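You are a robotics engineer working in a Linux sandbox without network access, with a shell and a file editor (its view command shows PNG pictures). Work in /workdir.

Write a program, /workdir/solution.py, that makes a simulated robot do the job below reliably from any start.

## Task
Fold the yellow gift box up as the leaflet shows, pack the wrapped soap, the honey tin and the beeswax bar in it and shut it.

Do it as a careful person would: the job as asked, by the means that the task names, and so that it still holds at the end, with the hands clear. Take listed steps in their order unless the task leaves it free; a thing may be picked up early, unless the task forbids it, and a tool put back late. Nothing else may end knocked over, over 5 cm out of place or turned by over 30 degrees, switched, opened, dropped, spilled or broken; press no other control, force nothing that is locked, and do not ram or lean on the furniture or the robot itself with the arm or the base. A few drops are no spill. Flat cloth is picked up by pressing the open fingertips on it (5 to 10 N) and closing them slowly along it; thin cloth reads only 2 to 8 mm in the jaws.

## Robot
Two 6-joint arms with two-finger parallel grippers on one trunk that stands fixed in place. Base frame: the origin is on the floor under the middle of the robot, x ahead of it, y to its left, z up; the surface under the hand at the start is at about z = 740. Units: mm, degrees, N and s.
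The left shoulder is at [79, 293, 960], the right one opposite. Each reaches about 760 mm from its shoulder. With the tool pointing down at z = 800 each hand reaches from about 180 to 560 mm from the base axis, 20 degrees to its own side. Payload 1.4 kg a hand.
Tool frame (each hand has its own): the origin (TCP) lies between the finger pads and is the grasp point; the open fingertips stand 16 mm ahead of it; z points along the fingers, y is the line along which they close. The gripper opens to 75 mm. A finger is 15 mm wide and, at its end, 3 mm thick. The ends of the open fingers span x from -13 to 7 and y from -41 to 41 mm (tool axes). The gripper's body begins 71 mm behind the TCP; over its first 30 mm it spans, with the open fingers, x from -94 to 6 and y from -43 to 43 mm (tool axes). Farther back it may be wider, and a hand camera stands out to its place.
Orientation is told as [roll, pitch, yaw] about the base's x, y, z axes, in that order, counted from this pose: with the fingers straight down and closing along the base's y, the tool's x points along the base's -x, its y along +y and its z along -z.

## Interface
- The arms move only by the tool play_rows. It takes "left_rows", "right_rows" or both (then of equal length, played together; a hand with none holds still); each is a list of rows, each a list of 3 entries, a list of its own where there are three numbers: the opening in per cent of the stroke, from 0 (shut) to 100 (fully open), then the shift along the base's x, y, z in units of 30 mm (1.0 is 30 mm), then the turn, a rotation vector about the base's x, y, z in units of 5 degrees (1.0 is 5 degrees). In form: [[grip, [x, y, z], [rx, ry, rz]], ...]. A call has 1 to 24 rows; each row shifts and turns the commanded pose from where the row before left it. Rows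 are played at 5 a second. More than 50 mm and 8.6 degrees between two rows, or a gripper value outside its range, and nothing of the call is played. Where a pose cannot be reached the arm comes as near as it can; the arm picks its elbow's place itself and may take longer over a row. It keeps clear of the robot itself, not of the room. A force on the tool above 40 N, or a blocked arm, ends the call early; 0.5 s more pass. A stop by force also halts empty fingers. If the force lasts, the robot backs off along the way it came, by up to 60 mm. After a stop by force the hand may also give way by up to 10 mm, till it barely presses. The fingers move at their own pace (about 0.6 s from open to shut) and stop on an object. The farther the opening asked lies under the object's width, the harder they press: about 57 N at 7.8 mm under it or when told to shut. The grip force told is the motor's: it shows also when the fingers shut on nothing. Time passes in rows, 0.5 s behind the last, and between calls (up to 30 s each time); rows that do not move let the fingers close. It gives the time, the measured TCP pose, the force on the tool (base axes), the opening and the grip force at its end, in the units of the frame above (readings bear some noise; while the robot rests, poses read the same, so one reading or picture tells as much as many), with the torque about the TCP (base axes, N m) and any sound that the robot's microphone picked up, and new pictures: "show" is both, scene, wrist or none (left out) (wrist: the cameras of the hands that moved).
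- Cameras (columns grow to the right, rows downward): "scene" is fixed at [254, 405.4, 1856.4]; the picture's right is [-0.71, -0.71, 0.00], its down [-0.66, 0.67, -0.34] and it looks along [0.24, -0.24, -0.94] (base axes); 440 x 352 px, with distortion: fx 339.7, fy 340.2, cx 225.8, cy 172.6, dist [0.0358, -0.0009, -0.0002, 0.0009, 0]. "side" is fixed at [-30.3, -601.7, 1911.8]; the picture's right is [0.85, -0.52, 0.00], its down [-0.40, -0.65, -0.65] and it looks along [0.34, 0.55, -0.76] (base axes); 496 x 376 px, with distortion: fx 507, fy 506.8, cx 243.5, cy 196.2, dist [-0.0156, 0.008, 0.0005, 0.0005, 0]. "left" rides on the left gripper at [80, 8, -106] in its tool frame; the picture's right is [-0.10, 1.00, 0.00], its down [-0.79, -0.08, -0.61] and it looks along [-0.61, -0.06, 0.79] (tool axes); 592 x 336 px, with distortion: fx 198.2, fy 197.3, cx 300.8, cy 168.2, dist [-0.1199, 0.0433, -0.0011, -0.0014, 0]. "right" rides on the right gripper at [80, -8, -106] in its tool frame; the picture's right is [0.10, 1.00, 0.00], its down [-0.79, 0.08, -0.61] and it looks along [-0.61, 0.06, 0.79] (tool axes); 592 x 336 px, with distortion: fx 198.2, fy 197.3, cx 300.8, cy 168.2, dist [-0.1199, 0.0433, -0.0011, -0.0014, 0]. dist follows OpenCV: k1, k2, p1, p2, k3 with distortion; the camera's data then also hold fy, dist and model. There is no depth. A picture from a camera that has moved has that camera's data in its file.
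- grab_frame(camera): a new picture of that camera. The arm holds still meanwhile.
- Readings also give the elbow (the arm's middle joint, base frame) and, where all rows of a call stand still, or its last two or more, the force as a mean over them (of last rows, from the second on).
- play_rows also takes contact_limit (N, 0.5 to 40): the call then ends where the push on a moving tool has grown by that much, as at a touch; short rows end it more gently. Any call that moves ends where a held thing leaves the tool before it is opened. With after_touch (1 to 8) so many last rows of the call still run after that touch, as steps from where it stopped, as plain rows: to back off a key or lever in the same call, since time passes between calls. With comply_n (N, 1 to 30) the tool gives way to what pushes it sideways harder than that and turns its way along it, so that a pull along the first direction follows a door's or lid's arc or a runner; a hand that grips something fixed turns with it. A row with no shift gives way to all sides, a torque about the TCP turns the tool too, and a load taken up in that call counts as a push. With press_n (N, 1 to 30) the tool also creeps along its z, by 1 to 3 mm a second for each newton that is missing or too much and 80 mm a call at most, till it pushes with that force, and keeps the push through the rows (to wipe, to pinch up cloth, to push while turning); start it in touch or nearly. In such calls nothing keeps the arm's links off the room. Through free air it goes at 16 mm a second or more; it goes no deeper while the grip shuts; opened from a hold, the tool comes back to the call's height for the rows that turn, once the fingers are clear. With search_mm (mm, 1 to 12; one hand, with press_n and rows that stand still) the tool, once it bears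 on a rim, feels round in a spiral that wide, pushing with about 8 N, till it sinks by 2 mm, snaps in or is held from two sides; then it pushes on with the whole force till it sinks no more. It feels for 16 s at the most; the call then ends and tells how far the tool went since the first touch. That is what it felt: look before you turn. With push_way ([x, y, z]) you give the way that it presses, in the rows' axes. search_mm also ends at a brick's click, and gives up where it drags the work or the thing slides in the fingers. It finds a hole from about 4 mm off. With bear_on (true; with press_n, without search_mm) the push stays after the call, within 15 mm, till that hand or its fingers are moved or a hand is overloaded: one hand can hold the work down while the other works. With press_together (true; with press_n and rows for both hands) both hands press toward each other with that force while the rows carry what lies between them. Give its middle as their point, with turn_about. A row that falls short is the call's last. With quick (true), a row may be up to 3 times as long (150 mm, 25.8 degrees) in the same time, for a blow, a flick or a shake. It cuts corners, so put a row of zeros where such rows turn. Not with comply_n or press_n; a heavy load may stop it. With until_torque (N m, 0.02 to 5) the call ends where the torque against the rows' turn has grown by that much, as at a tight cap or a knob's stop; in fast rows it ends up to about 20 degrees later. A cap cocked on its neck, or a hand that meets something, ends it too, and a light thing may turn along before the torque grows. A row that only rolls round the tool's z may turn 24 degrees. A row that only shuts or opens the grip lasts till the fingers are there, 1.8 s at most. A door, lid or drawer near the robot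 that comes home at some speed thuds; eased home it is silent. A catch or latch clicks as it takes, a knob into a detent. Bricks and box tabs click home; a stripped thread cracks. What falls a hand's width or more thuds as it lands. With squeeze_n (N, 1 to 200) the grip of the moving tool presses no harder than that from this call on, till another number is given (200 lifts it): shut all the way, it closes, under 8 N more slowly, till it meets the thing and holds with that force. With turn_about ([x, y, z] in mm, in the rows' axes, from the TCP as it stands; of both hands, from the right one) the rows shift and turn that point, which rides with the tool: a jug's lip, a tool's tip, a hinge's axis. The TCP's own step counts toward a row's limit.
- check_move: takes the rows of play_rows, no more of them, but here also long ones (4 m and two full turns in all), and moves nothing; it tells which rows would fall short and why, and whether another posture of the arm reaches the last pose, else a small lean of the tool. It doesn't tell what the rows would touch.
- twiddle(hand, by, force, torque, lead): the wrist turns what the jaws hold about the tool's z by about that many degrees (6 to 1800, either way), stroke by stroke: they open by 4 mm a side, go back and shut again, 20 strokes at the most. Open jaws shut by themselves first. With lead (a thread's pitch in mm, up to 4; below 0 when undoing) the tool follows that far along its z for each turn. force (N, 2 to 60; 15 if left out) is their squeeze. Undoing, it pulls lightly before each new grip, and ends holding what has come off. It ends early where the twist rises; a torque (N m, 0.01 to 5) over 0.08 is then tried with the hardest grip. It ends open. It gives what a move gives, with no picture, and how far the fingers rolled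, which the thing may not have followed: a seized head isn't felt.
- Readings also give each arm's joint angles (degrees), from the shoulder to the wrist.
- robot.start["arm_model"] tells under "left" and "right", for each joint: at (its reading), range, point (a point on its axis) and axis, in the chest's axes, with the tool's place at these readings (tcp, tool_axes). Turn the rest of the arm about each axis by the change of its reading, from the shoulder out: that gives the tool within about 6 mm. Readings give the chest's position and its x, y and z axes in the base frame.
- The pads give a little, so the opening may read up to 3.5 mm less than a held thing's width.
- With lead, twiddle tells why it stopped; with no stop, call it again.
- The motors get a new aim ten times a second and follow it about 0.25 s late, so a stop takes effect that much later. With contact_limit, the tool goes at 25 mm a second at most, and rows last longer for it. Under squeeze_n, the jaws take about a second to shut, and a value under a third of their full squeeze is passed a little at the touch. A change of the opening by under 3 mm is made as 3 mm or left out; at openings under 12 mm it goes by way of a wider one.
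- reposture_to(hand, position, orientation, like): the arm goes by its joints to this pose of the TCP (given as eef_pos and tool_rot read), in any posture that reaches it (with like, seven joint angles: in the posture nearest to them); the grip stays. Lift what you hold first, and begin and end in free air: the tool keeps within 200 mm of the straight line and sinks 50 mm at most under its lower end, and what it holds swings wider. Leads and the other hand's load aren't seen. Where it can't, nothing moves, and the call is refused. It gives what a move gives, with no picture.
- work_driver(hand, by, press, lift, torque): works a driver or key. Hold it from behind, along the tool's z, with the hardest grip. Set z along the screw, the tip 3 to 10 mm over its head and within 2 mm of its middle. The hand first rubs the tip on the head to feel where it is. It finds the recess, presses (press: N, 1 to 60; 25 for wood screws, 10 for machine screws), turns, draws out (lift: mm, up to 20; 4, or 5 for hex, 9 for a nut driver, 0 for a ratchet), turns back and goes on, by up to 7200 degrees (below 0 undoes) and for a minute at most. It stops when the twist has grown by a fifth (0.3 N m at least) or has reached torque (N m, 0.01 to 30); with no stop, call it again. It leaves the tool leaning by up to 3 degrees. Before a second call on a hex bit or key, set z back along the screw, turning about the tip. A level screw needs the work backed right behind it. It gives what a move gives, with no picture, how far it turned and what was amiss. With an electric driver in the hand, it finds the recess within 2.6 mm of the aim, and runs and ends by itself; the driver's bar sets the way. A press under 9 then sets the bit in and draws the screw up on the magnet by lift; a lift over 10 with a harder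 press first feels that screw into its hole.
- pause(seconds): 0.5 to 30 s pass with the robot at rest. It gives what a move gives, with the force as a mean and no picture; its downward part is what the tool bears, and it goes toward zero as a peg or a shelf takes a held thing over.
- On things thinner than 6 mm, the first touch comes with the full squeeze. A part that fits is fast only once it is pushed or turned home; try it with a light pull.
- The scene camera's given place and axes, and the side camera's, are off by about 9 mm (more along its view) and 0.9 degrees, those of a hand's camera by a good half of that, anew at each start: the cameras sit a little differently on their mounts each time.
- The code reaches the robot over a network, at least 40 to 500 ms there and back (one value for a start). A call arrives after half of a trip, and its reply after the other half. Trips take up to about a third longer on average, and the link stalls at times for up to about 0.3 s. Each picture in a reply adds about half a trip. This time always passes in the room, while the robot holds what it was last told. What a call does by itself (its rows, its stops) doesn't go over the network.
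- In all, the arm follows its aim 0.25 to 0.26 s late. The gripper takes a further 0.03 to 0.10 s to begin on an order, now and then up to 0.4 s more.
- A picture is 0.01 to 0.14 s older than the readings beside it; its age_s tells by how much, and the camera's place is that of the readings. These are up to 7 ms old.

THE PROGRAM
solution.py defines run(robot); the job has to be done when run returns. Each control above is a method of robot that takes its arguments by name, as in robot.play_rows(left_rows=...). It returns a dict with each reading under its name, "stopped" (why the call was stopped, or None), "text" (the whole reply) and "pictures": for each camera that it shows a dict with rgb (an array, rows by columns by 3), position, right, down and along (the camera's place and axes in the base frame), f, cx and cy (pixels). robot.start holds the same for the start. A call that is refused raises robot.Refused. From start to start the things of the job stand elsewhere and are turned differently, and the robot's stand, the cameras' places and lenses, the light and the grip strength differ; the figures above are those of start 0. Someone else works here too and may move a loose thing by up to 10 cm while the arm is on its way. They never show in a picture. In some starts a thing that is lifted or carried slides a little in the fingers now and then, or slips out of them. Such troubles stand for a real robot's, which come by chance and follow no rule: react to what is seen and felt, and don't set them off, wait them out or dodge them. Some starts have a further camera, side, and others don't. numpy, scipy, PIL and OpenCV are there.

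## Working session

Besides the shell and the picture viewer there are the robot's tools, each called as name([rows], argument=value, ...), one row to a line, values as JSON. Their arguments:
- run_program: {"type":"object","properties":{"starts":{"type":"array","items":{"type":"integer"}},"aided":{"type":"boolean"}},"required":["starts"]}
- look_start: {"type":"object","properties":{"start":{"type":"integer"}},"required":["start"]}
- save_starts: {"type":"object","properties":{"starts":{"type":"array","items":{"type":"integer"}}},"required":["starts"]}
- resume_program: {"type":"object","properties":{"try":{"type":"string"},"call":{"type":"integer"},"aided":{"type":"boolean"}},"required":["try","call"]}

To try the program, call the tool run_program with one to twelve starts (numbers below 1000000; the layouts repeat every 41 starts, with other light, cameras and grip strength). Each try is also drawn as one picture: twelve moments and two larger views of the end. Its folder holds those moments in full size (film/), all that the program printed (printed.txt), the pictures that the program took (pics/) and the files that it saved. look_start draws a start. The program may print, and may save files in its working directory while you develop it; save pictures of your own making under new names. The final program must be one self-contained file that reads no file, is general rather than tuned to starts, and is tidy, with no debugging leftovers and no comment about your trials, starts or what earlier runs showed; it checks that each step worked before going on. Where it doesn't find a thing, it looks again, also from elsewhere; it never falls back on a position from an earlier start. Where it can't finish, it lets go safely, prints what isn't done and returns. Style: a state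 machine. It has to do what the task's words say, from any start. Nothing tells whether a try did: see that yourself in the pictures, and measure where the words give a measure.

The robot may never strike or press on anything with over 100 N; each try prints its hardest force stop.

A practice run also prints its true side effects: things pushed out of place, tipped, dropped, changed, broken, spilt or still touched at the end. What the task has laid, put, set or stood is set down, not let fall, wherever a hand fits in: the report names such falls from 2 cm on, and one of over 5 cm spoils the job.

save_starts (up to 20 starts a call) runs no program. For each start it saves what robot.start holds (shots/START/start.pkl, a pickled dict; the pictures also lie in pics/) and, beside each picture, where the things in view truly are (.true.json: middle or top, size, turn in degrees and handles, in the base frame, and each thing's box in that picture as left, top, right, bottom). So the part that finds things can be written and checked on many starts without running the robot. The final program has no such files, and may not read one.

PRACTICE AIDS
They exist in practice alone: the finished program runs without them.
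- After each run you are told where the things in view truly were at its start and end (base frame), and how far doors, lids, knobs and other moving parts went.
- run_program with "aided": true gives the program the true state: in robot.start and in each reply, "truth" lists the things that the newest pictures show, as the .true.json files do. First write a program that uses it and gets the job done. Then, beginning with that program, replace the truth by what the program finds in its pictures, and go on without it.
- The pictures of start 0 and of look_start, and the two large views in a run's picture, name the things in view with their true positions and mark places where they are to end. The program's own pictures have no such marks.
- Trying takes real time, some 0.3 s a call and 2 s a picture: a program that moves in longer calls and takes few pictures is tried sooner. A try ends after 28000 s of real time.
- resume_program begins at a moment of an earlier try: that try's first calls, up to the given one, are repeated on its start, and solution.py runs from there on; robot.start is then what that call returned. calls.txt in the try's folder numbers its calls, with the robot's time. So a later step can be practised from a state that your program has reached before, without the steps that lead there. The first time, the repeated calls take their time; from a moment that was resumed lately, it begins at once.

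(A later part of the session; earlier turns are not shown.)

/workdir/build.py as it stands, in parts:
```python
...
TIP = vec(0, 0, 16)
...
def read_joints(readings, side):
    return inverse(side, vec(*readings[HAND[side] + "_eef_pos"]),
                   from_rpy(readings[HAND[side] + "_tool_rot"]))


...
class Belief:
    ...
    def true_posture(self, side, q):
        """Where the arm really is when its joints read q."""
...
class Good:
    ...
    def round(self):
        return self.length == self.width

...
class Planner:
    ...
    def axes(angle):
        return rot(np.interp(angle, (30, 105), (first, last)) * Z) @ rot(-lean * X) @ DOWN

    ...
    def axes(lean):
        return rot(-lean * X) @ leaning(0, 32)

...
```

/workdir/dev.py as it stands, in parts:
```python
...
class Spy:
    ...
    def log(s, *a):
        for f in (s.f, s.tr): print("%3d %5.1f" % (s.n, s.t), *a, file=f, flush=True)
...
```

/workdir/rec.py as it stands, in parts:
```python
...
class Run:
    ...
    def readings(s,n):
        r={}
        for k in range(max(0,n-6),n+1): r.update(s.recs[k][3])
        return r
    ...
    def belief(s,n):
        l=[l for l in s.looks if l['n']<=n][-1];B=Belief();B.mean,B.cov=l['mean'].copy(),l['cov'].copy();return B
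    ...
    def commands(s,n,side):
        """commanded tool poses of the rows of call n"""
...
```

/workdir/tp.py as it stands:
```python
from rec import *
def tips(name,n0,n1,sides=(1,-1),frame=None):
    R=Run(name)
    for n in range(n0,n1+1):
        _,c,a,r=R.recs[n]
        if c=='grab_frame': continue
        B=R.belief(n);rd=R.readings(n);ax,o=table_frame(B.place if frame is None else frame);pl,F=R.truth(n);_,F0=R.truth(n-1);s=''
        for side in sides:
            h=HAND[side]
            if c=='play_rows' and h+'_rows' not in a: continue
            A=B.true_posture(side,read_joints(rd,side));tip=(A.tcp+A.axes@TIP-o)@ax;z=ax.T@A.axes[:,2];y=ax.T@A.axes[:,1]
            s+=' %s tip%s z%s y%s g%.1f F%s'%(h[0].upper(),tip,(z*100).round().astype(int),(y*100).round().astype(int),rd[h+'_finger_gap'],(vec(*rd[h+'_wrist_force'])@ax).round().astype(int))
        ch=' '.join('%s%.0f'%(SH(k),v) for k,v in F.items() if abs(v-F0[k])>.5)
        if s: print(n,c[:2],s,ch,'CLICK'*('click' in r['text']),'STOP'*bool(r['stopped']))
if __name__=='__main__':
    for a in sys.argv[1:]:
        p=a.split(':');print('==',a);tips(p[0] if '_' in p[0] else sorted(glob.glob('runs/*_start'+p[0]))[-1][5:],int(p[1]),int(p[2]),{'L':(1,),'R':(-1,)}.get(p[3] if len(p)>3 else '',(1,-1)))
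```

```bash
cd /workdir && for s in 45 47; do echo == $s; sed -n '9,75p' runs/062_start$s/log.txt | grep -v "  begin\|fit ok" | cut -c1-175; done
```

```text
== 45
 48  60.7   look [1] dplace [ 6.4  2.8 -0.4] 
 57  84.1 RAISE_FRONT  at [374. 260. -15.]  | true F19
 61  91.6   look [-1] dplace [ 5.1  2.4 -0.2] 
 65  95.7   look [1] dplace [ 5.4  2.5 -0.3] 
 75 120.2   look [1] dplace [ 4.3  2.4 -0.3] F 88/85
 75 120.2 RAISE_BACK  at [386. 257. -19.]  | true F85 Lfe-6 Rfe-6
 78 123.3   look [1] dplace [ 4.3  2.5 -0.3] 
 83 130.0   look [-1] dplace [ 6.   2.9 -0.1] 
 92 142.9   look [1] dplace [ 5.6  2.4 -0.2] B 13/4 Lid 0/6
101 163.7   look [-1] dplace [6.4 2.4 0.1] B 66/61 Lid -4/5
101 163.7 FOLD_EARS -1 at [379. 259. -21.]  | true B61 F84 Lfe-6 Rfe-6 Lid5 Rw4
104 167.2   look [1] dplace [6.1 2.1 0.1] 
106 171.5   carry left front [[400.0, 290.0, -10.0], [420.0, 320.0, 0.0]]
111 177.6   look [-1] dplace [ 6.4  3.9 -0.3] 
119 188.7   look [-1] dplace [ 5.4  3.4 -0.3] Rfe 75/78
122 191.1   look [-1] dplace [ 5.8  3.6 -0.3] 
130 201.9   look [-1] dplace [ 5.4  3.6 -0.5] B 55/53 Rbe 67/72
130 201.9 CREASE_FLAP -1 at [419. 322.   1.] {'l': 'front'} | true B53 F89 Lfe-6 Rbe72 Rfe78 Rw4
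133 204.9   look [-1] dplace [ 5.4  3.8 -0.5] 
146 224.1   look [-1] dplace [ 4.8  3.3 -0.5] Ro 34/34 Rfe 76/82
146 224.1 FOLD_EARS 1 at [418. 321.   1.] {'l': 'front'} | true B53 F89 Ro34 Lfe-6 Rbe72 Rfe82 Rw4
146 224.1   carry left front [[409.0, 301.0, 0.0], [400.0, 280.0, 0.0]]
154 238.3   look [-1] dplace [2.7 2.7 0.3] F 90/85 Ro 34/26
156 242.9   carry right front [[440.0, 230.0, 5.0], [480.0, 180.0, 10.0]]
161 250.2   look [1] dplace [5.2 3.1 0.7] Ro 34/20
169 261.0   look [1] dplace [ 5.   4.2 -0.2] Lfe 72/78
172 263.8   look [1] dplace [ 5.2  4.1 -0.1] Lfe 72/78 Rbe 78/72
180 274.8   look [1] dplace [5.4 3.6 0.2] B 53/53 Lbe 76/71 Lfe 72/78 Rbe 79/72
180 274.8 CREASE_FLAP 1 at [477. 182.  10.] {'r': 'front'} | true B53 F89 Ro22 Lbe71 Lfe78 Rbe72 Rfe79 Rw4
183 278.3   look [1] dplace [5.3 3.7 0.2] Lbe 77/71 Lfe 72/78 Rbe 80/72
196 297.5   look [1] dplace [4.  4.1 0.2] Lo 35/34 Lbe 78/71 Lfe 72/82 Rbe 82/72
196 297.5 ROLL_WALL -1 at [479. 182.  10.] {'r': 'front'} | true B53 F89 Lo34 Ro23 Lbe71 Lfe82 Rbe72 Rfe78 Rw4
196 297.5   carry right front [[450.0, 191.0, 5.0], [420.0, 200.0, 0.0]]
202 306.2   look [1] dplace [3.8 5.8 0.2] Lo 35/27 Lbe 78/71 Lfe 72/79 Rbe 81/72
210 317.3   look [-1] dplace [ 3.9  5.3 -0.3] Lfe 72/78 Rbe 81/72
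234 374.9 TROUBLE the tab did not click ['roll_wall']
244 386.9   look [1, -1] dplace [ 3.8  2.8 -0.4] B 60/61 F 84/80 Lo 27/28 Ro 49/50 Lbe 74/71 Lfe 78/78 Rbe 86/72 Rfe 85/79 Rt 56/41 Lid 1/0 Li 2/1 Lw 2/0 Ri 49/68 Rw 4/4 Tk 2/
244 386.9 ROLL_WALL -1 at [428. 200.  -0.]  | true B61 F80 Lo28 Ro50 Lbe71 Lfe78 Rbe72 Rfe79 Rt41 Ri68 Rw4
247 396.4   look [-1] dplace [ 3.7  3.  -0.3] Rbe 86/72 Rfe 85/79 Rt 53/41 Ri 49/68
253 404.0   fit FAILED ['scene', 'left'] 54/328 chi 10
253 404.0 ROLL_WALL -1 at [448. 214.  -0.] {'r': 'front'} | true B58 F91 Lo28 Ro70 Lbe71 Lfe76 Rbe77 Rfe96 Rt39 Ri76 Rw4
253 404.0   carry right front [[444.0, 207.0, -0.0], [440.0, 200.0, 0.0]]
258 409.1   look [1] dplace [8.5 4.6 1.4] Lo 27/15 Rbe 88/72 Rt 54/40 Ri 58/68
266 420.0   look [-1] dplace [ 4.1  4.1 -0.4] F 81/76 Rbe 88/72 Rfe 85/77 Rt 53/41 Ri 58/68
275 446.8 TROUBLE the tab did not click ['roll_wall']
285 458.8   look [1, -1] dplace [ 3.   3.6 -0.3] B 61/62 F 89/85 Lo 14/16 Ro 47/51 Lbe 73/71 Lfe 72/77 Rbe 86/75 Rfe 85/92 Rt 55/5 Lid 0/-0 Li 1/0 Lw -1/0 Ri 48/75 Rw 3/4 Tk 2
== 47
 47  57.4   look [1] dplace [ 3.4 -1.5 -0.2] 
 56  80.7 RAISE_FRONT  at [391. 290. -11.]  | true F18
 60  88.2   look [-1] dplace [ 3.2 -1.6  0.1] 
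 64  92.2   look [1] dplace [ 3.5 -1.4  0. ] 
 75 117.6   look [1] dplace [ 1.8 -2.   0.7] Rfe -7/-1 F 90/82 Lfe -9/-1
 75 117.6 RAISE_BACK  at [410. 287. -17.]  | true F82
 78 120.2   look [1] dplace [ 1.4 -1.8  0.6] Rfe -7/-1 F 89/82 Lfe -6/-1
 80 123.7   carry left front [[395.0, 304.0, -19.0], [380.0, 320.0, -20.0]]
 84 127.5   look [-1] dplace [ 3.1 -1.4  0.1] Lfe -6/-1
 93 140.4   look [1] dplace [ 2.7 -1.6  0.5] B 13/4 Lfe -6/-1 Lid -0/5
102 160.9   look [-1] dplace [ 2.7 -2.7 -0. ] B 64/60 Lid -3/5
102 160.9 FOLD_EARS -1 at [371. 318. -23.]  | true F82 B60 Rw4 Lid5
105 164.4   look [1] dplace [ 2.7 -3.2 -0.1] 
107 168.0   carry left front [[385.0, 319.0, -12.0], [400.0, 320.0, 0.0]]
112 174.0   look [-1] dplace [ 4.9 -2.7 -0.3] B 63/58
121 185.5   look [-1] dplace [ 3.1 -2.8 -0.2] Rfe 75/80
124 187.8   look [-1] dplace [ 3.3 -2.9 -0.1] Rfe 75/80
133 199.3   look [-1] dplace [ 2.8 -3.   0.4] Rfe 75/80 Rbe 73/72 B 54/52
133 199.3 CREASE_FLAP -1 at [400. 322.   0.] {'l': 'front'} | true Rfe80 Rbe72 F89 B52 Rw4
136 202.3   look [-1] dplace [ 2.7 -3.   0.5] Rfe 75/80
149 221.7   look [-1] dplace [ 1.8 -3.7  0.1] Rfe 75/82 Ro 35/35
149 221.7 FOLD_EARS 1 at [399. 320.   0.] {'l': 'front'} | true Rfe82 Ro35 Rbe72 F89 B52 Rw4
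149 221.7   carry left front [[399.0, 300.0, 0.0], [400.0, 280.0, 0.0]]
157 235.7   look [-1] dplace [ 0.  -4.4  0.9] Rfe 75/80 Rbe 77/72 F 91/82
160 240.4   carry right front [[430.0, 230.0, 5.0], [460.0, 180.0, 10.0]]
166 248.4   look [1] dplace [ 1.8 -2.8 -0.2] Rfe 75/80 Ro 35/28 Rbe 77/72
175 259.9   look [1] dplace [ 1.7 -2.8  0.1] Rfe 75/80 Rbe 78/72 Lfe 75/80
178 262.5   look [1] dplace [ 1.9 -2.9  0.1] Rfe 75/80 Rbe 79/72
185 272.5   look [1] dplace [ 2.8 -2.1  0.2] Rfe 75/80 Rbe 79/72 B 52/51 Lbe 77/73
185 272.5 CREASE_FLAP 1 at [459. 182.   9.] {'r': 'front'} | true Rfe80 Ro27 Rbe72 F89 B51 Rw4 Lfe80 Lbe73
188 275.7   look [1] dplace [ 2.9 -2.5  0.2] Rfe 75/80 Rbe 81/72
201 294.9   look [1] dplace [ 2.3 -3.5  0.6] Rfe 75/80 Rbe 82/72 Lfe 75/82 Lo 35/34 Lbe 79/73
201 294.9 ROLL_WALL -1 at [458. 181.  10.] {'r': 'front'} | true Rfe80 Ro26 Rbe72 F89 B51 Rw4 Lfe82 Lo34 Lbe73
204 298.6   look [1] dplace [ 2.4 -3.4  0.6] Rfe 75/80 Rbe 82/72 Lfe 75/82 Lbe 79/73
212 309.4   look [-1] dplace [ 2.1 -2.5  0.7] Rfe 75/80 Rbe 81/72
236 367.1 TROUBLE the tab did not click ['roll_wall']
246 379.0   look [1, -1] dplace [ 1.9 -4.1  0.7] Rt 53/41 Ro 52/50 Ri 48/69 Rbe 85/72 F 86/81 B 61/60 Rw 4/4 Lfe 75/80 Lid -1/-0 Lo 34/34 Li 1/0 Lbe 74/73 Lw -4/0 Tk 3/0
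246 379.0 ROLL_WALL -1 at [457. 184.   8.]  | true Rfe80 Rt41 Ro50 Ri69 Rbe72 F81 B60 Rw4 Lfe80 Lo34 Lbe73
249 387.4   look [-1] dplace [ 1.9 -4.1  0.7] Rt 52/41 Ri 49/69 Rbe 86/72
255 394.5   look [1] dplace [-1.7 -8.3  1. ] Rt 51/35 Ri 49/69 Rbe 84/72 Lfe 75/80
264 405.6   look [-1] dplace [ 2.5 -4.   0.9] Rt 50/36 Ro 42/51 Ri 50/62 Rbe 84/72 F 88/83
269 422.2 TROUBLE a move was cut short: stopped in row 8 (right hand): the held thing left the tool; the commanded pose is now the measured one ['roll_wall', 'latch', 'follow'
281 436.6   look [1, -1] dplace [ 2.7 -4.8  0.8] Rt 56/14 Ro 50/50 Ri 52/76 Rbe 85/72 F 87/83 B 61/59 Rw 5/4 Lfe 75/79 Lid -2/-0 Lo 27/27 Li 0/0 Lbe 74/73 Lw -3/0 Tk 2/-0
281 436.6 ROLL_WALL -1 at [470. 193.   8.]  | true Rfe82 Rt14 Ro50 Ri76 Rbe72 F83 B59 Rw4 Lfe79 Lo27 Lbe73
284 445.7   look [-1] dplace [ 2.7 -4.6  0.8] Rt 55/14 Ri 53/76 Rbe 85/72
287 450.0   carry right front [[465.0, 187.0, 4.0], [460.0, 180.0, 0.0]]
```

```bash
cd /workdir && sed -n '7,45p' runs/062_start63/log.txt | grep -v "fit ok" | cut -c1-200; sed -n '/RAISE_FRONT/,$p' runs/062_start63/trace.txt | grep -v "look\|begin\|RAISE" | head -40 | cut -c1-130
```

```text
 44  60.9 CREASE_FRONT  at [436.  96.  -2.]  | true 
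 44  60.9   begin left crease_front [43, -1, 35, 20]
 47  66.2   look [1] dplace [1.1 0.  0.8] 
 56  90.0 RAISE_FRONT  at [436.  96.  -2.]  | true F19
 57  92.2   begin right press [33, 25, 16]
 60  95.9   look [-1] dplace [2.2 0.1 0. ] 
 61  99.1   begin left raise_front [25, 70, 35]
 64 100.2   look [1] dplace [ 1.4 -0.1 -0.1] 
 75 126.2   fit FAILED ['scene', 'side', 'left'] 112/546 chi 15
 75 126.2   fit FAILED ['scene', 'side', 'left'] 541/595 chi 91
 75 126.2   look [1] dplace [ 1.2 -0.4  0.6] Rfe -7/0 F 9/12 Lfe -6/0
 75 126.2 RAISE_FRONT  at [484.  96. -28.]  | true F12
 77 135.1   begin right press [33, 25, 16]
 80 136.8   look [-1] dplace [ 1.6 -0.1  0.6] Rfe -6/0 Lfe -5/0
 81 140.0   begin left raise_front [25, -100, 35]
 84 141.1   look [1] dplace [2.  0.3 0.4] Lfe -5/0
 96 168.1   fit FAILED ['scene', 'side', 'left'] 97/614 chi 5
 96 168.1   fit FAILED ['scene', 'side', 'left'] 548/571 chi 114
 96 168.1   look [1] dplace [1.1 0.2 0.3] F 21/22 Lfe -7/0
 96 168.1 RAISE_FRONT  at [527.  72. -45.]  | true F22
 96 168.1 TROUBLE there is no place with room for the front wall ['raise_front', 'drag_blank']
105 210.3   look [1, -1] dplace [1.1 0.2 0.2] F 19/22 Ro -0/0 Ri -0/-0 Lo -1/0 B -1/-0 Li 3/-0 Lw -1/0 Lid 3/-0 Rw -3/0
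105 210.3 RAISE_FRONT  at [527.  72. -45.]  | true F22
105 210.3 TROUBLE there is no place with room for the front wall ['raise_front', 'drag_blank']
113 245.0   look [1, -1] dplace [0.7 0.4 0.3] F 19/22 Ro 0/0 Ri -0/-0 Lo -1/0 B -1/-0 Li 2/-0 Lw -1/0 Lid 4/-0 Rw -3/0
113 245.0 RAISE_FRONT  at [527.  72. -45.]  | true F22
113 245.0 TROUBLE there is no place with room for the front wall ['raise_front', 'drag_blank']
121 279.4   look [1, -1] dplace [0.6 0.3 0.2] F 18/22 Ro 0/0 Ri -0/-0 Lo -1/0 B -1/-0 Li 1/-0 Lw -1/0 Lid 3/-0 Rw -3/0
121 279.4 RAISE_FRONT  at [527.  72. -45.]  | true F22
129 287.5   look [1, -1] dplace [0.6 0.4 0.2] F 19/22 Ro -0/0 Ri 0/-0 Lo -1/0 B -1/-0 Li 3/-0 Lw -0/0 Lid 3/-0 Rw -1/0
 57  92.2  play_ L7       g0.0/9.9  
 58  95.9  play_ R15      g0.0/0.0  
 61  99.1  play_ R10      g0.0/0.0  box[434.  96.  -2.] t0 
 62 100.2  play_ L2       g0.0/0.0  
 65 102.4  play_ L5       g0.0/0.0  
 66 103.2  play_ L1       g0.0/0.0  
 67 107.7  play_ L19      g0.0/0.0 F38 box[468.  94. -16.] t0 
 68 108.5  play_ R1       g0.0/0.0  box[469.  94. -17.] t0 
 69 114.0  play_ L24      g0.0/0.0 F1 box[493.  88. -28.] t0 
 70 120.6  pause 6        g0.0/0.0  
 71 123.7  play_ L12      g0.0/0.0 F12 box[492.  88. -28.] t0 
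 72 126.2  play_ R9       g0.0/0.0  box[483.  96. -29.] t0 
 75 126.2   fit FAILED ['scene', 'side', 'left'] 112/546 chi 15
 75 126.2   fit FAILED ['scene', 'side', 'left'] 541/595 chi 91
 76 133.7  play_ L24      g0.0/0.0  
 77 135.1  play_ L4       g0.0/0.0  
 78 136.8  play_ R5       g0.0/0.0  
 81 140.0  play_ R10      g0.0/0.0  
 82 141.1  play_ L2       g0.0/0.0  
 85 143.3  play_ L5       g0.0/0.0  
 86 144.2  play_ L1       g0.0/0.0  
 87 145.0  play_ L1       g0.0/0.0  
 88 149.6  play_ L20      g0.0/0.0 F60 box[513.  85. -41.] t0 
 89 150.5  play_ R1       g0.0/0.0  
 90 155.9  play_ L24      g0.0/0.0 F6 box[528.  68. -45.] t0 
 91 162.6  pause 6        g0.0/0.0  
 92 165.6  play_ L12      g0.0/0.0 F22 
 93 168.1  play_ R9       g0.0/0.0  box[526.  72. -45.] t0 
 96 168.1   fit FAILED ['scene', 'side', 'left'] 97/614 chi 5
 96 168.1   fit FAILED ['scene', 'side', 'left'] 548/571 chi 114
 96 168.1 TROUBLE there is no place with room for the front wall ['raise_front', 'drag_blank']
 97 199.5  repos          g0.0/0.0  
 98 200.4  repos          g0.0/0.0  
 99 205.9  play_ L24      g0.0/0.0  
100 206.7  play_ L1       g0.0/0.0  
101 210.3  play_ R15      g0.0/0.0  
105 210.3 TROUBLE there is no place with room for the front wall ['raise_front', 'drag_blank']
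106 242.0  repos          g0.0/0.0  
107 242.9  repos          g0.0/0.0  
108 243.9  play_ L2       g0.0/0.0  
```

View /workdir/runs/062_start63/film.png

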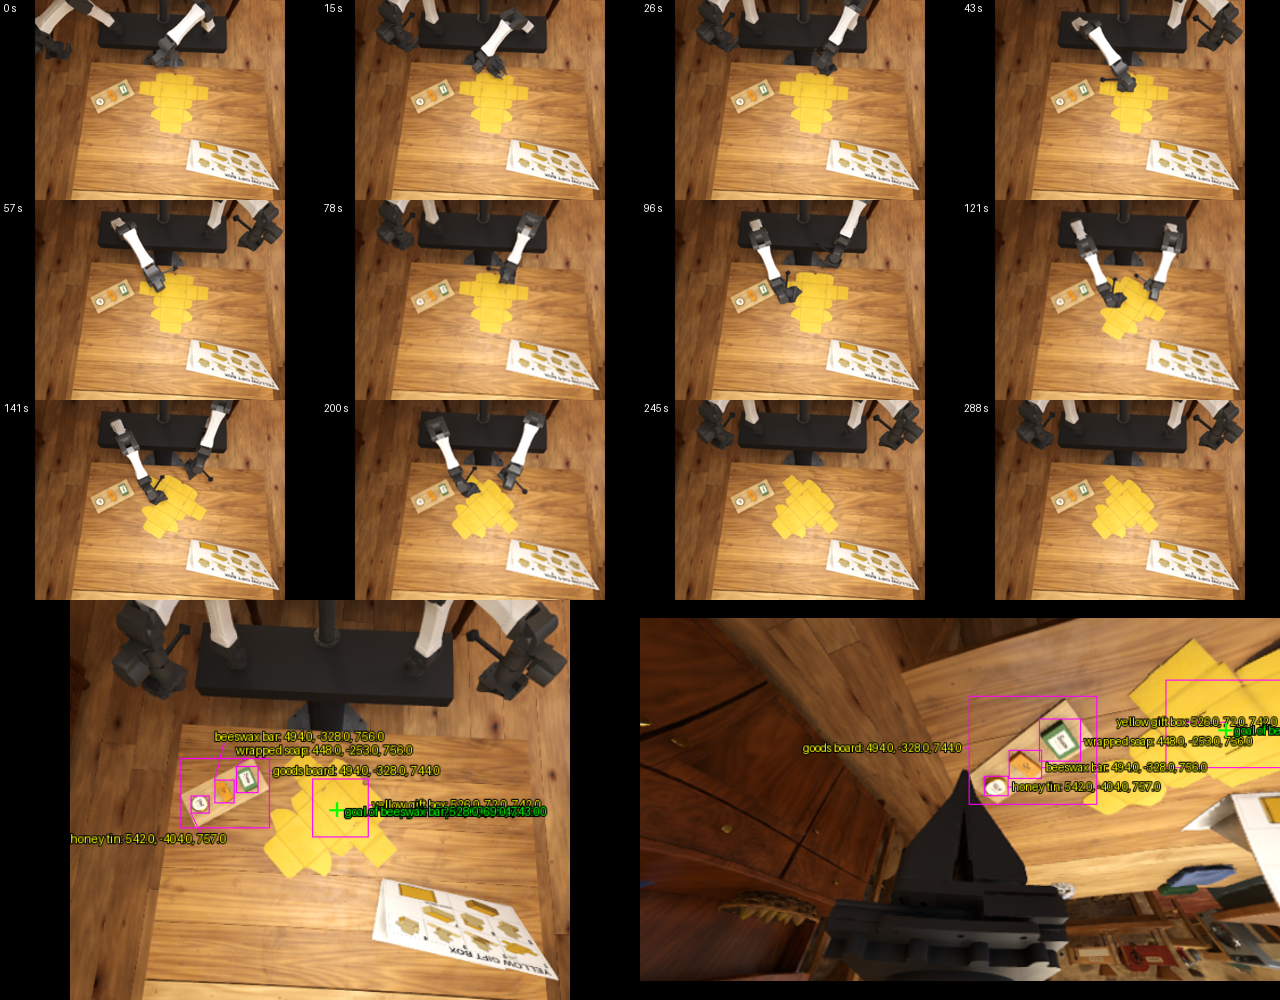

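```bash
cd /workdir && sed -n '/PACK/,$p' runs/062_start50/log.txt | grep -v "fit ok" | sed 's/array//g' | cut -c1-190 | head -24; python - <<'E'
from rec import *
R=Run('062_start50')
n0=[int(l.split()[0]) for l in open(R.dir+'/log.txt') if '  pick' in l]
print(n0)
for n in range(n0[0],n0[0]+8):
    _,c,a,r=R.recs[n]
    if c!='play_rows': continue
    B=R.belief(n);rd=R.readings(n);q=read_joints(rd,-1);A=B.true_posture(-1,q);cmd=R.commands(n,-1)
    print(n,len(cmd),'tip',A.tcp+A.axes@TIP,'z',A.axes[:,2]*100,'y',A.axes[:,1]*100,'g',rd['right_finger_gap'],'F',rd['right_wrist_force'],'err',cmd[-1][0]-rd['right_eef_pos'] if cmd else '', 'q',q.round(),[ (t['name'][-4:],t['centre'],t['yaw']) for t in r.get('truth') or [] if 'soap' in t['name'] or 'bar' in t['name']])
E
```

```text
251 403.7 PACK beeswax bar at [481. 178.  21.] {'l': 'latch'} | true Ri100 F89 Ro90 Rfe90 Rt80 B88 Rbe90 Lfe90 Lo90 Lbe90 Lt85 Li95 Rw6
251 403.7   begin left grip_wall [52]
256 408.5   look [1] dplace [ 7.2 -9.2  0.8] 
258 412.2   carry left wall [[480.0, 149.0, 31.0], [480.0, 120.0, 40.0]]
265 422.6   goods ['right'] [(' bar', ([320., -98., 111.]), ([-1.8, -6.8, -1.6]))]
265 422.6   pick beeswax bar right [320.2 -97.8 111.4] ((30, 0),) true [[322.0, -91.0, 756.0], -67.0]
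267 425.8   goods ['right'] [(' bar', ([321., -99., 111.]), ([-0.5, -7.8, -2.5]))]
269 428.3 TROUBLE the right hand has stopped 12 mm short ['pack', 'f', 'pick', 'follow', 'follow', 'verify']
279 439.6   look [1, -1] dplace [ 5.2 -9.   0.2] Lw 3/-0 Rw 5/6 Lid 0/-0 Tk 1/0
279 439.6 PACK beeswax bar at [479. 121.  40.]  | true Ri100 F89 Ro90 Rfe90 Rt80 B89 Rbe90 Lfe90 Lo90 Lbe89 Lt84 Li95 Rw6
283 443.5   goods ['scene', 'side'] [('soap', ([408., -73., 104.]), ([ 2. , -9.7, -2.5])), (' bar', ([365., -95., 112.]), ([  5.3, -11.5,   1.4])), (' tin', ([ 239., -125.,   51.]), ([  2.4,
285 447.4   goods ['right'] []
289 449.8   goods ['right', 'scene', 'side'] [('soap', ([407., -73., 101.]), ([ 1.1, -9.8, -4.8])), (' bar', ([366., -96., 112.]), ([  5.6, -11.9,   1.4])), (' tin', ([ 238., -126.,   27.]),
289 449.8   pick beeswax bar right [365.6 -95.9 327.4] ((-30, 0),) true [[360.0, -84.0, 756.0], -69.0]
291 453.4   goods ['right'] []
293 455.8 TROUBLE the right hand has stopped 12 mm short ['pack', 'fetch', 'f', 'pick', 'follow', 'follow', 'verify']
303 464.1   look [1, -1] dplace [ 5.1 -9.   0.4] Lw 2/-0 Rw 7/6 Lid 0/-0 Tk 1/0
303 464.1 PACK beeswax bar at [479. 121.  40.]  | true Ri100 F89 Ro90 Rfe90 Rt80 B89 Rbe90 Lfe90 Lo90 Lbe89 Lt84 Li95 Rw6
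307 468.3   goods ['scene', 'side'] [('soap', ([407., -72., 101.]), ([  1.7, -10. ,  -3.9])), (' bar', ([365., -96., 112.]), ([  5.3, -11.8,   1.4])), (' tin', ([ 238., -126.,   27.]), ([  0
309 472.3   goods ['right'] []
313 474.7   goods ['right', 'scene', 'side'] [('soap', ([408., -72., 104.]), ([  2.7, -10.2,  -1.5])), (' bar', ([365., -96., 112.]), ([  5.3, -11.8,   1.4])), (' tin', ([ 238., -126.,   27.
313 474.7   pick beeswax bar right [365.3 -95.8 327.4] ((-30, 0),) true [[360.0, -84.0, 756.0], -69.0]
315 478.5   goods ['right'] []
317 480.9 TROUBLE the right hand has stopped 11 mm short ['pack', 'fetch', 'f', 'pick', 'follow', 'follow', 'verify']
[265, 289, 313, 337, 357]
266 12 tip [319.1 -94.8 814.3] z [-18.6  46.2 -86.7] y [-93.  -36.8   0.4] g 66.0 F [-2.2, -0.2, 0.9] err [-1.3  0.  -1.7] q [ 32.  15. 123.  31.  31.  77.] [('soap', [406.0, -63.0, 756.0], -74.0), (' bar', [322.0, -91.0, 756.0], -67.0)]
268 3 tip [319.7 -94.3 778.9] z [-18.5  46.2 -86.8] y [-93.1 -36.6   0.4] g 66.0 F [-0.4, 0.2, 1.8] err [-2.2 -0.6 -2.2] q [ 32.  20. 126.  23.  31.  77.] [('soap', [406.0, -63.0, 756.0], -74.0), (' bar', [353.0, -89.0, 756.0], -69.0)]
269 2 tip [325.  -89.3 764.3] z [-16.9  48.2 -86. ] y [-93.  -36.8  -2.3] g 66.0 F [-0.7, 0.0, 7.9] err [ -7.6  -5.3 -12.1] q [ 32.  22. 127.  18.  32.  77.] [('soap', [406.0, -63.0, 756.0], -74.0), (' bar', [360.0, -84.0, 756.0], -69.0)]
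270 2 tip [325.6 -89.6 766. ] z [-17.1  48.3 -85.9] y [-92.9 -36.9  -2.3] g 66.0 F [-0.1, -0.7, -1.0] err [1.1 1.1 1. ] q [ 32.  22. 127.  18.  32.  77.] [('soap', [406.0, -63.0, 756.0], -74.0), (' bar', [360.0, -84.0, 756.0], -69.0)]
271 6 tip [ 341.8 -138.   859.7] z [-17.8  48.  -85.9] y [-92.8 -37.2  -1.6] g 66.0 F [-1.3, -0.2, -2.0] err [0.9 0.7 3.5] q [ 22.  11. 117.  46.  32.  89.] [('soap', [406.0, -63.0, 756.0], -74.0), (' bar', [360.0, -84.0, 756.0], -69.0)]
```

```bash
cd /workdir && grep -v "fit ok" runs/062_start64/log.txt | awk '$1>=44 && $1<=70 || $1>=222' | cut -c1-185 | head -50; python tp.py 062_start64:232:252 | cut -c1-200
```

```text
 45  67.8   goods ['scene', 'side', 'right'] [('soap', array([ 522., -242.,   33.]), array([22.2,  1.8,  1. ])), (' bar', array([ 472., -170.,   39.]), array([21.6,  1. ,  0.2])), (' ti
 45  67.8   room dplace [17.7 -0.1  0.6]  True edge 144 board [ 471.2 -169.5   33. ] [ 450. -171. -145.] [('soap', array([ 22.2,   1.8, 181. ])), (' bar', array([ 21.6,   1. , 180.2])),
 45  67.8 CREASE_FRONT  at [320. 236. -24.]  | true 
 45  67.8   begin left grip_flat [0]
 48  93.0   look [1] dplace [17.7 -0.1  0.6] 
 49  96.8   carry left flat [[378.0, 216.0, -24.0], [437.0, 197.0, -24.0]]
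 50 101.8 TROUBLE a move was cut short: stopped in row 21 (left hand): the force on the tool passed its limit at 40 N (the readings are from after the stop); the commanded pose is now t
 60 111.8   fit FAILED ['scene', 'side', 'left', 'right'] 471/746 chi 126
 60 111.8   look [1, -1] dplace [18.3 -0.   1. ] B 0/0 Ro -0/0 Lid -0/-0 F -0/0 Lo 0/0 Rw -0/0 Ri 0/0 Li 0/-0 Lw 2/0
 60 111.8 CREASE_FRONT  at [386. 218. -27.]  | true 
 60 111.8   begin left crease_front [43, -1, 35, 24]
 63 125.6   look [1] dplace [18.3  0.1  1. ] 
 70 150.2 RAISE_FRONT  at [386. 218. -27.]  | true F16
223 416.9   begin right roll_wall []
228 424.5   look [-1] dplace [17.7  3.6  1.2] Rbe 83/73 Lfe 73/79
234 445.3 TROUBLE a move was cut short: stopped in row 9 (right hand): the arm was blocked; the commanded pose is now the measured one ['roll_wall', 'latch', 'follow', 'follow', 'flush'
246 461.7   look [1, -1] dplace [18.7  3.1  1.8] B 89/88 Rbe 82/90 Ro 91/90 Lid -1/-0 F 91/88 Lbe 89/80 Lo 28/27 Rt 61/81 Rw 5/5 Rfe 82/90 Ri 49/99 Lfe 78/79 Li -0/0 Lw 3/1 Tk 3/0
246 461.7 ROLL_WALL -1 at [479. 164.  22.]  | true B88 Rbe90 Ro90 F88 Lbe80 Lo27 Rt81 Rw5 Rfe90 Ri99 Lfe79
246 461.7   begin right grip_front [50, -30, 1]
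249 472.0   look [-1] dplace [19.   3.2  1.7] Rbe 82/90 Lbe 89/80 Rt 60/81 Rfe 82/90 Ri 47/99
252 478.3 TROUBLE the right fingers are 0.0 mm apart, not 0.8 to 5 ['roll_wall', 'station', 'bring', 'hold', 'follow', 'follow', 'verify']
262 490.1   look [1, -1] dplace [17.9 -0.5  1. ] B 89/88 Rbe 82/89 Ro 109/90 Lid -4/-0 F 95/88 Lbe -14/80 Lo 25/27 Rt 59/82 Rw 120/5 Rfe 82/89 Ri 46/97 Lfe 12/79 Li 1/0 Lw 0/1 Tk 7/0
262 490.1 FOLD_EARS 1 at [490. 198.  22.]  | true B88 Rbe89 Ro90 F88 Lbe80 Lo27 Rt82 Rw5 Rfe89 Ri97 Lfe79
262 490.1   begin left grip_front [50, -30, 1]
265 499.7   look [1] dplace [18.  -0.7  1. ] Rbe 82/89 Ro 109/90 F 94/88 Lbe -14/80 Rt 59/82 Rw 120/5 Rfe 82/89 Ri 45/97 Lfe 12/79 Tk 7/0
267 504.6   carry left front [[475.0, 189.0, 21.0], [460.0, 180.0, 20.0]]
270 510.4   begin right grip_front [50, -30, 1]
273 515.0   look [-1] dplace [19.   4.5  1.2] Rbe 82/90 Ro 109/90 Lbe -13/79 Rt 59/82 Rw 120/5 Rfe 81/90 Ri 45/98 Lfe 12/79 Tk 7/0
277 522.1   begin left fold_ear ['front']
280 525.8   look [1] dplace [19.2  3.3  1.3] Rbe 82/89 Ro 107/90 Lbe -12/79 Rt 57/82 Rw 120/5 Rfe 81/90 Ri 45/98 Lfe 12/80 Tk 7/0
289 539.2   look [1] dplace [19.   2.7  1.7] Rbe 82/89 Ro 100/90 Lbe -10/78 Rt 57/82 Rw 120/5 Rfe 81/90 Ri 45/98 Lfe 72/83 Tk 7/0
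289 539.2   begin left fold_ear ['back']
292 544.8   look [1] dplace [18.9  2.5  1.7] Rbe 82/90 Ro 100/90 Lbe -9/78 Rt 57/82 Rw 120/5 Rfe 81/90 Ri 45/98 Lfe 72/83 Tk 7/0
300 557.6   look [1] dplace [20.7  2.6  1.7] B 90/89 Rbe 82/90 Ro 98/90 Lbe 78/84 Rt 58/82 Rw 120/5 Rfe 81/90 Ri 45/98 Lfe 72/83 Tk 5/0
300 557.6 ROLL_WALL -1 at [459. 180.  21.] {'r': 'front'} | true B89 Rbe90 Ro90 F90 Lbe84 Lo27 Rt82 Rw5 Rfe90 Ri98 Lfe83
300 557.6   begin left hold_back_ear []
303 562.9   look [1] dplace [19.8  3.   1.6] Rbe 82/90 Ro 97/90 Lbe 78/84 Rt 59/82 Rw 120/5 Rfe 81/90 Ri 45/98 Lfe 74/83 Tk 5/0
306 569.1   begin right roll_wall []
311 576.6   look [-1] dplace [19.6  3.5  0. ] B 75/87 Rbe 82/90 Lid -1/-7 F 96/89 Rt 60/81 Rw 119/5 Rfe 81/90 Ri 45/99 Lfe 74/83 Tk 6/0
323 608.1 TROUBLE a move was cut short: stopped in row 2 (right hand): the force on the tool passed its limit at 40 N (the readings are from after the stop); the commanded pose is now t
335 624.8   look [1, -1] dplace [20.3  1.   1.8] B 89/91 Rbe 84/90 Ro 94/90 Lid 1/-1 F 92/89 Lbe 89/84 Lo 26/27 Rt 56/91 Rw 119/5 Rfe 81/90 Ri 48/89 Lfe 74/83 Li -0/-1 Lw 1/-2 Tk 2/0
335 624.8 ROLL_WALL -1 at [464. 181.  20.]  | true B91 Rbe90 Ro90 F89 Lbe84 Lo27 Rt91 Rw5 Rfe90 Ri89 Lfe83
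335 624.8   begin right grip_front [50, -30, 1]
338 635.4   look [-1] dplace [20.   1.1  1.7] Rbe 83/90 Rt 56/91 Rw 119/5 Rfe 80/90 Ri 46/89 Lfe 74/83
341 641.8   begin left hold_back_ear []
344 644.6   look [1] dplace [20.3  3.   1.4] Rbe 83/90 Rt 57/91 Rw 119/5 Rfe 79/90 Ri 46/89 Lfe 75/83
347 650.1   begin right roll_wall []
352 657.0   look [-1] dplace [21.5  6.  -0. ] B 74/87 Rbe 82/90 F 95/88 Rt 58/87 Rw 119/5 Rfe 79/89 Ri 47/92 Lfe 75/83
372 709.2 TROUBLE a move was cut short: stopped in row 2 (right hand): the force on the tool passed its limit at 40 N (the readings are from after the stop); the commanded pose is now t
== 062_start64:232:252
232 pl  R tip[ 12.6 -85.   29.2] z[ 55   1 -83] y[ -1 100   1] g8.4 F[2 0 2] Rw5 Rt68 Ri112  
233 pl  R tip[ 12.7 -85.1  29.2] z[ 55   1 -83] y[ -1 100   1] g9.0 F[-2 -2  1]   
234 pl  R tip[ 13.9 -85.8  17.7] z[ 56   1 -83] y[ -2 100   0] g9.3 F[4 1 1] Rt81 Ri99 CLICK STOP
235 pl  R tip[ 11.  -86.4  15.5] z[ 55   1 -83] y[ -2 100   0] g33.3 F[1 1 0] Rt81  
236 pl  R tip[-47.7 -88.6 105.3] z[ 54   1 -84] y[ -2 100   0] g33.3 F[-4 -4  0]   
237 pl  L tip[17.7 88.2 43.9] z[ 62   0 -79] y[  1 100   1] g26.1 F[ 0 -1 -2] Lbe80  
238 pl  L tip[-46.8  88.3 129.9] z[ 61   0 -79] y[  1 100   1] g26.1 F[ 2  0 -3] F88  
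239 re  L tip[-46.7  88.8 129.4] z[ 61   0 -79] y[  1 100   2] g26.1 F[0 0 0] R tip[-48.8 -88.9 105. ] z[ 54   0 -84] y[ -2 100  -1] g33.3 F[2 1 0]   
240 re  L tip[-46.7  88.8 129.6] z[ 61   0 -79] y[  1 100   1] g26.1 F[0 1 1] R tip[-48.6 -89.3 104.9] z[ 54   0 -84] y[ -2 100  -1] g33.3 F[0 0 0]   
241 pl  L tip[-132.3  369.5  278.9] z[ 21  10 -97] y[-44  90   0] g26.1 F[-4 -2 -4]   
242 pl  R tip[-389.4 -452.3  279.7] z[ 20 -20 -96] y[67 74 -2] g33.3 F[ 5 -2  4]   
247 pl  R tip[-52.6 -93.6 121.1] z[  2  50 -87] y[-100    0   -2] g36.2 F[6 0 2]   
250 pl  R tip[-37.5 -49.9  76.4] z[  7  52 -85] y[-100    1   -8] g36.2 F[-10  -5   7] Ro90  
251 pl  R tip[-38.6 -49.8  75.9] z[  7  52 -85] y[-100    1   -8] g36.0 F[ 3 -2 14]   
252 pl  R tip[-23.9 -46.9  77.1] z[ 12  53 -84] y[-99   1 -13] g0.0 F[-1 -3 12] Rt82 Ri97  
```

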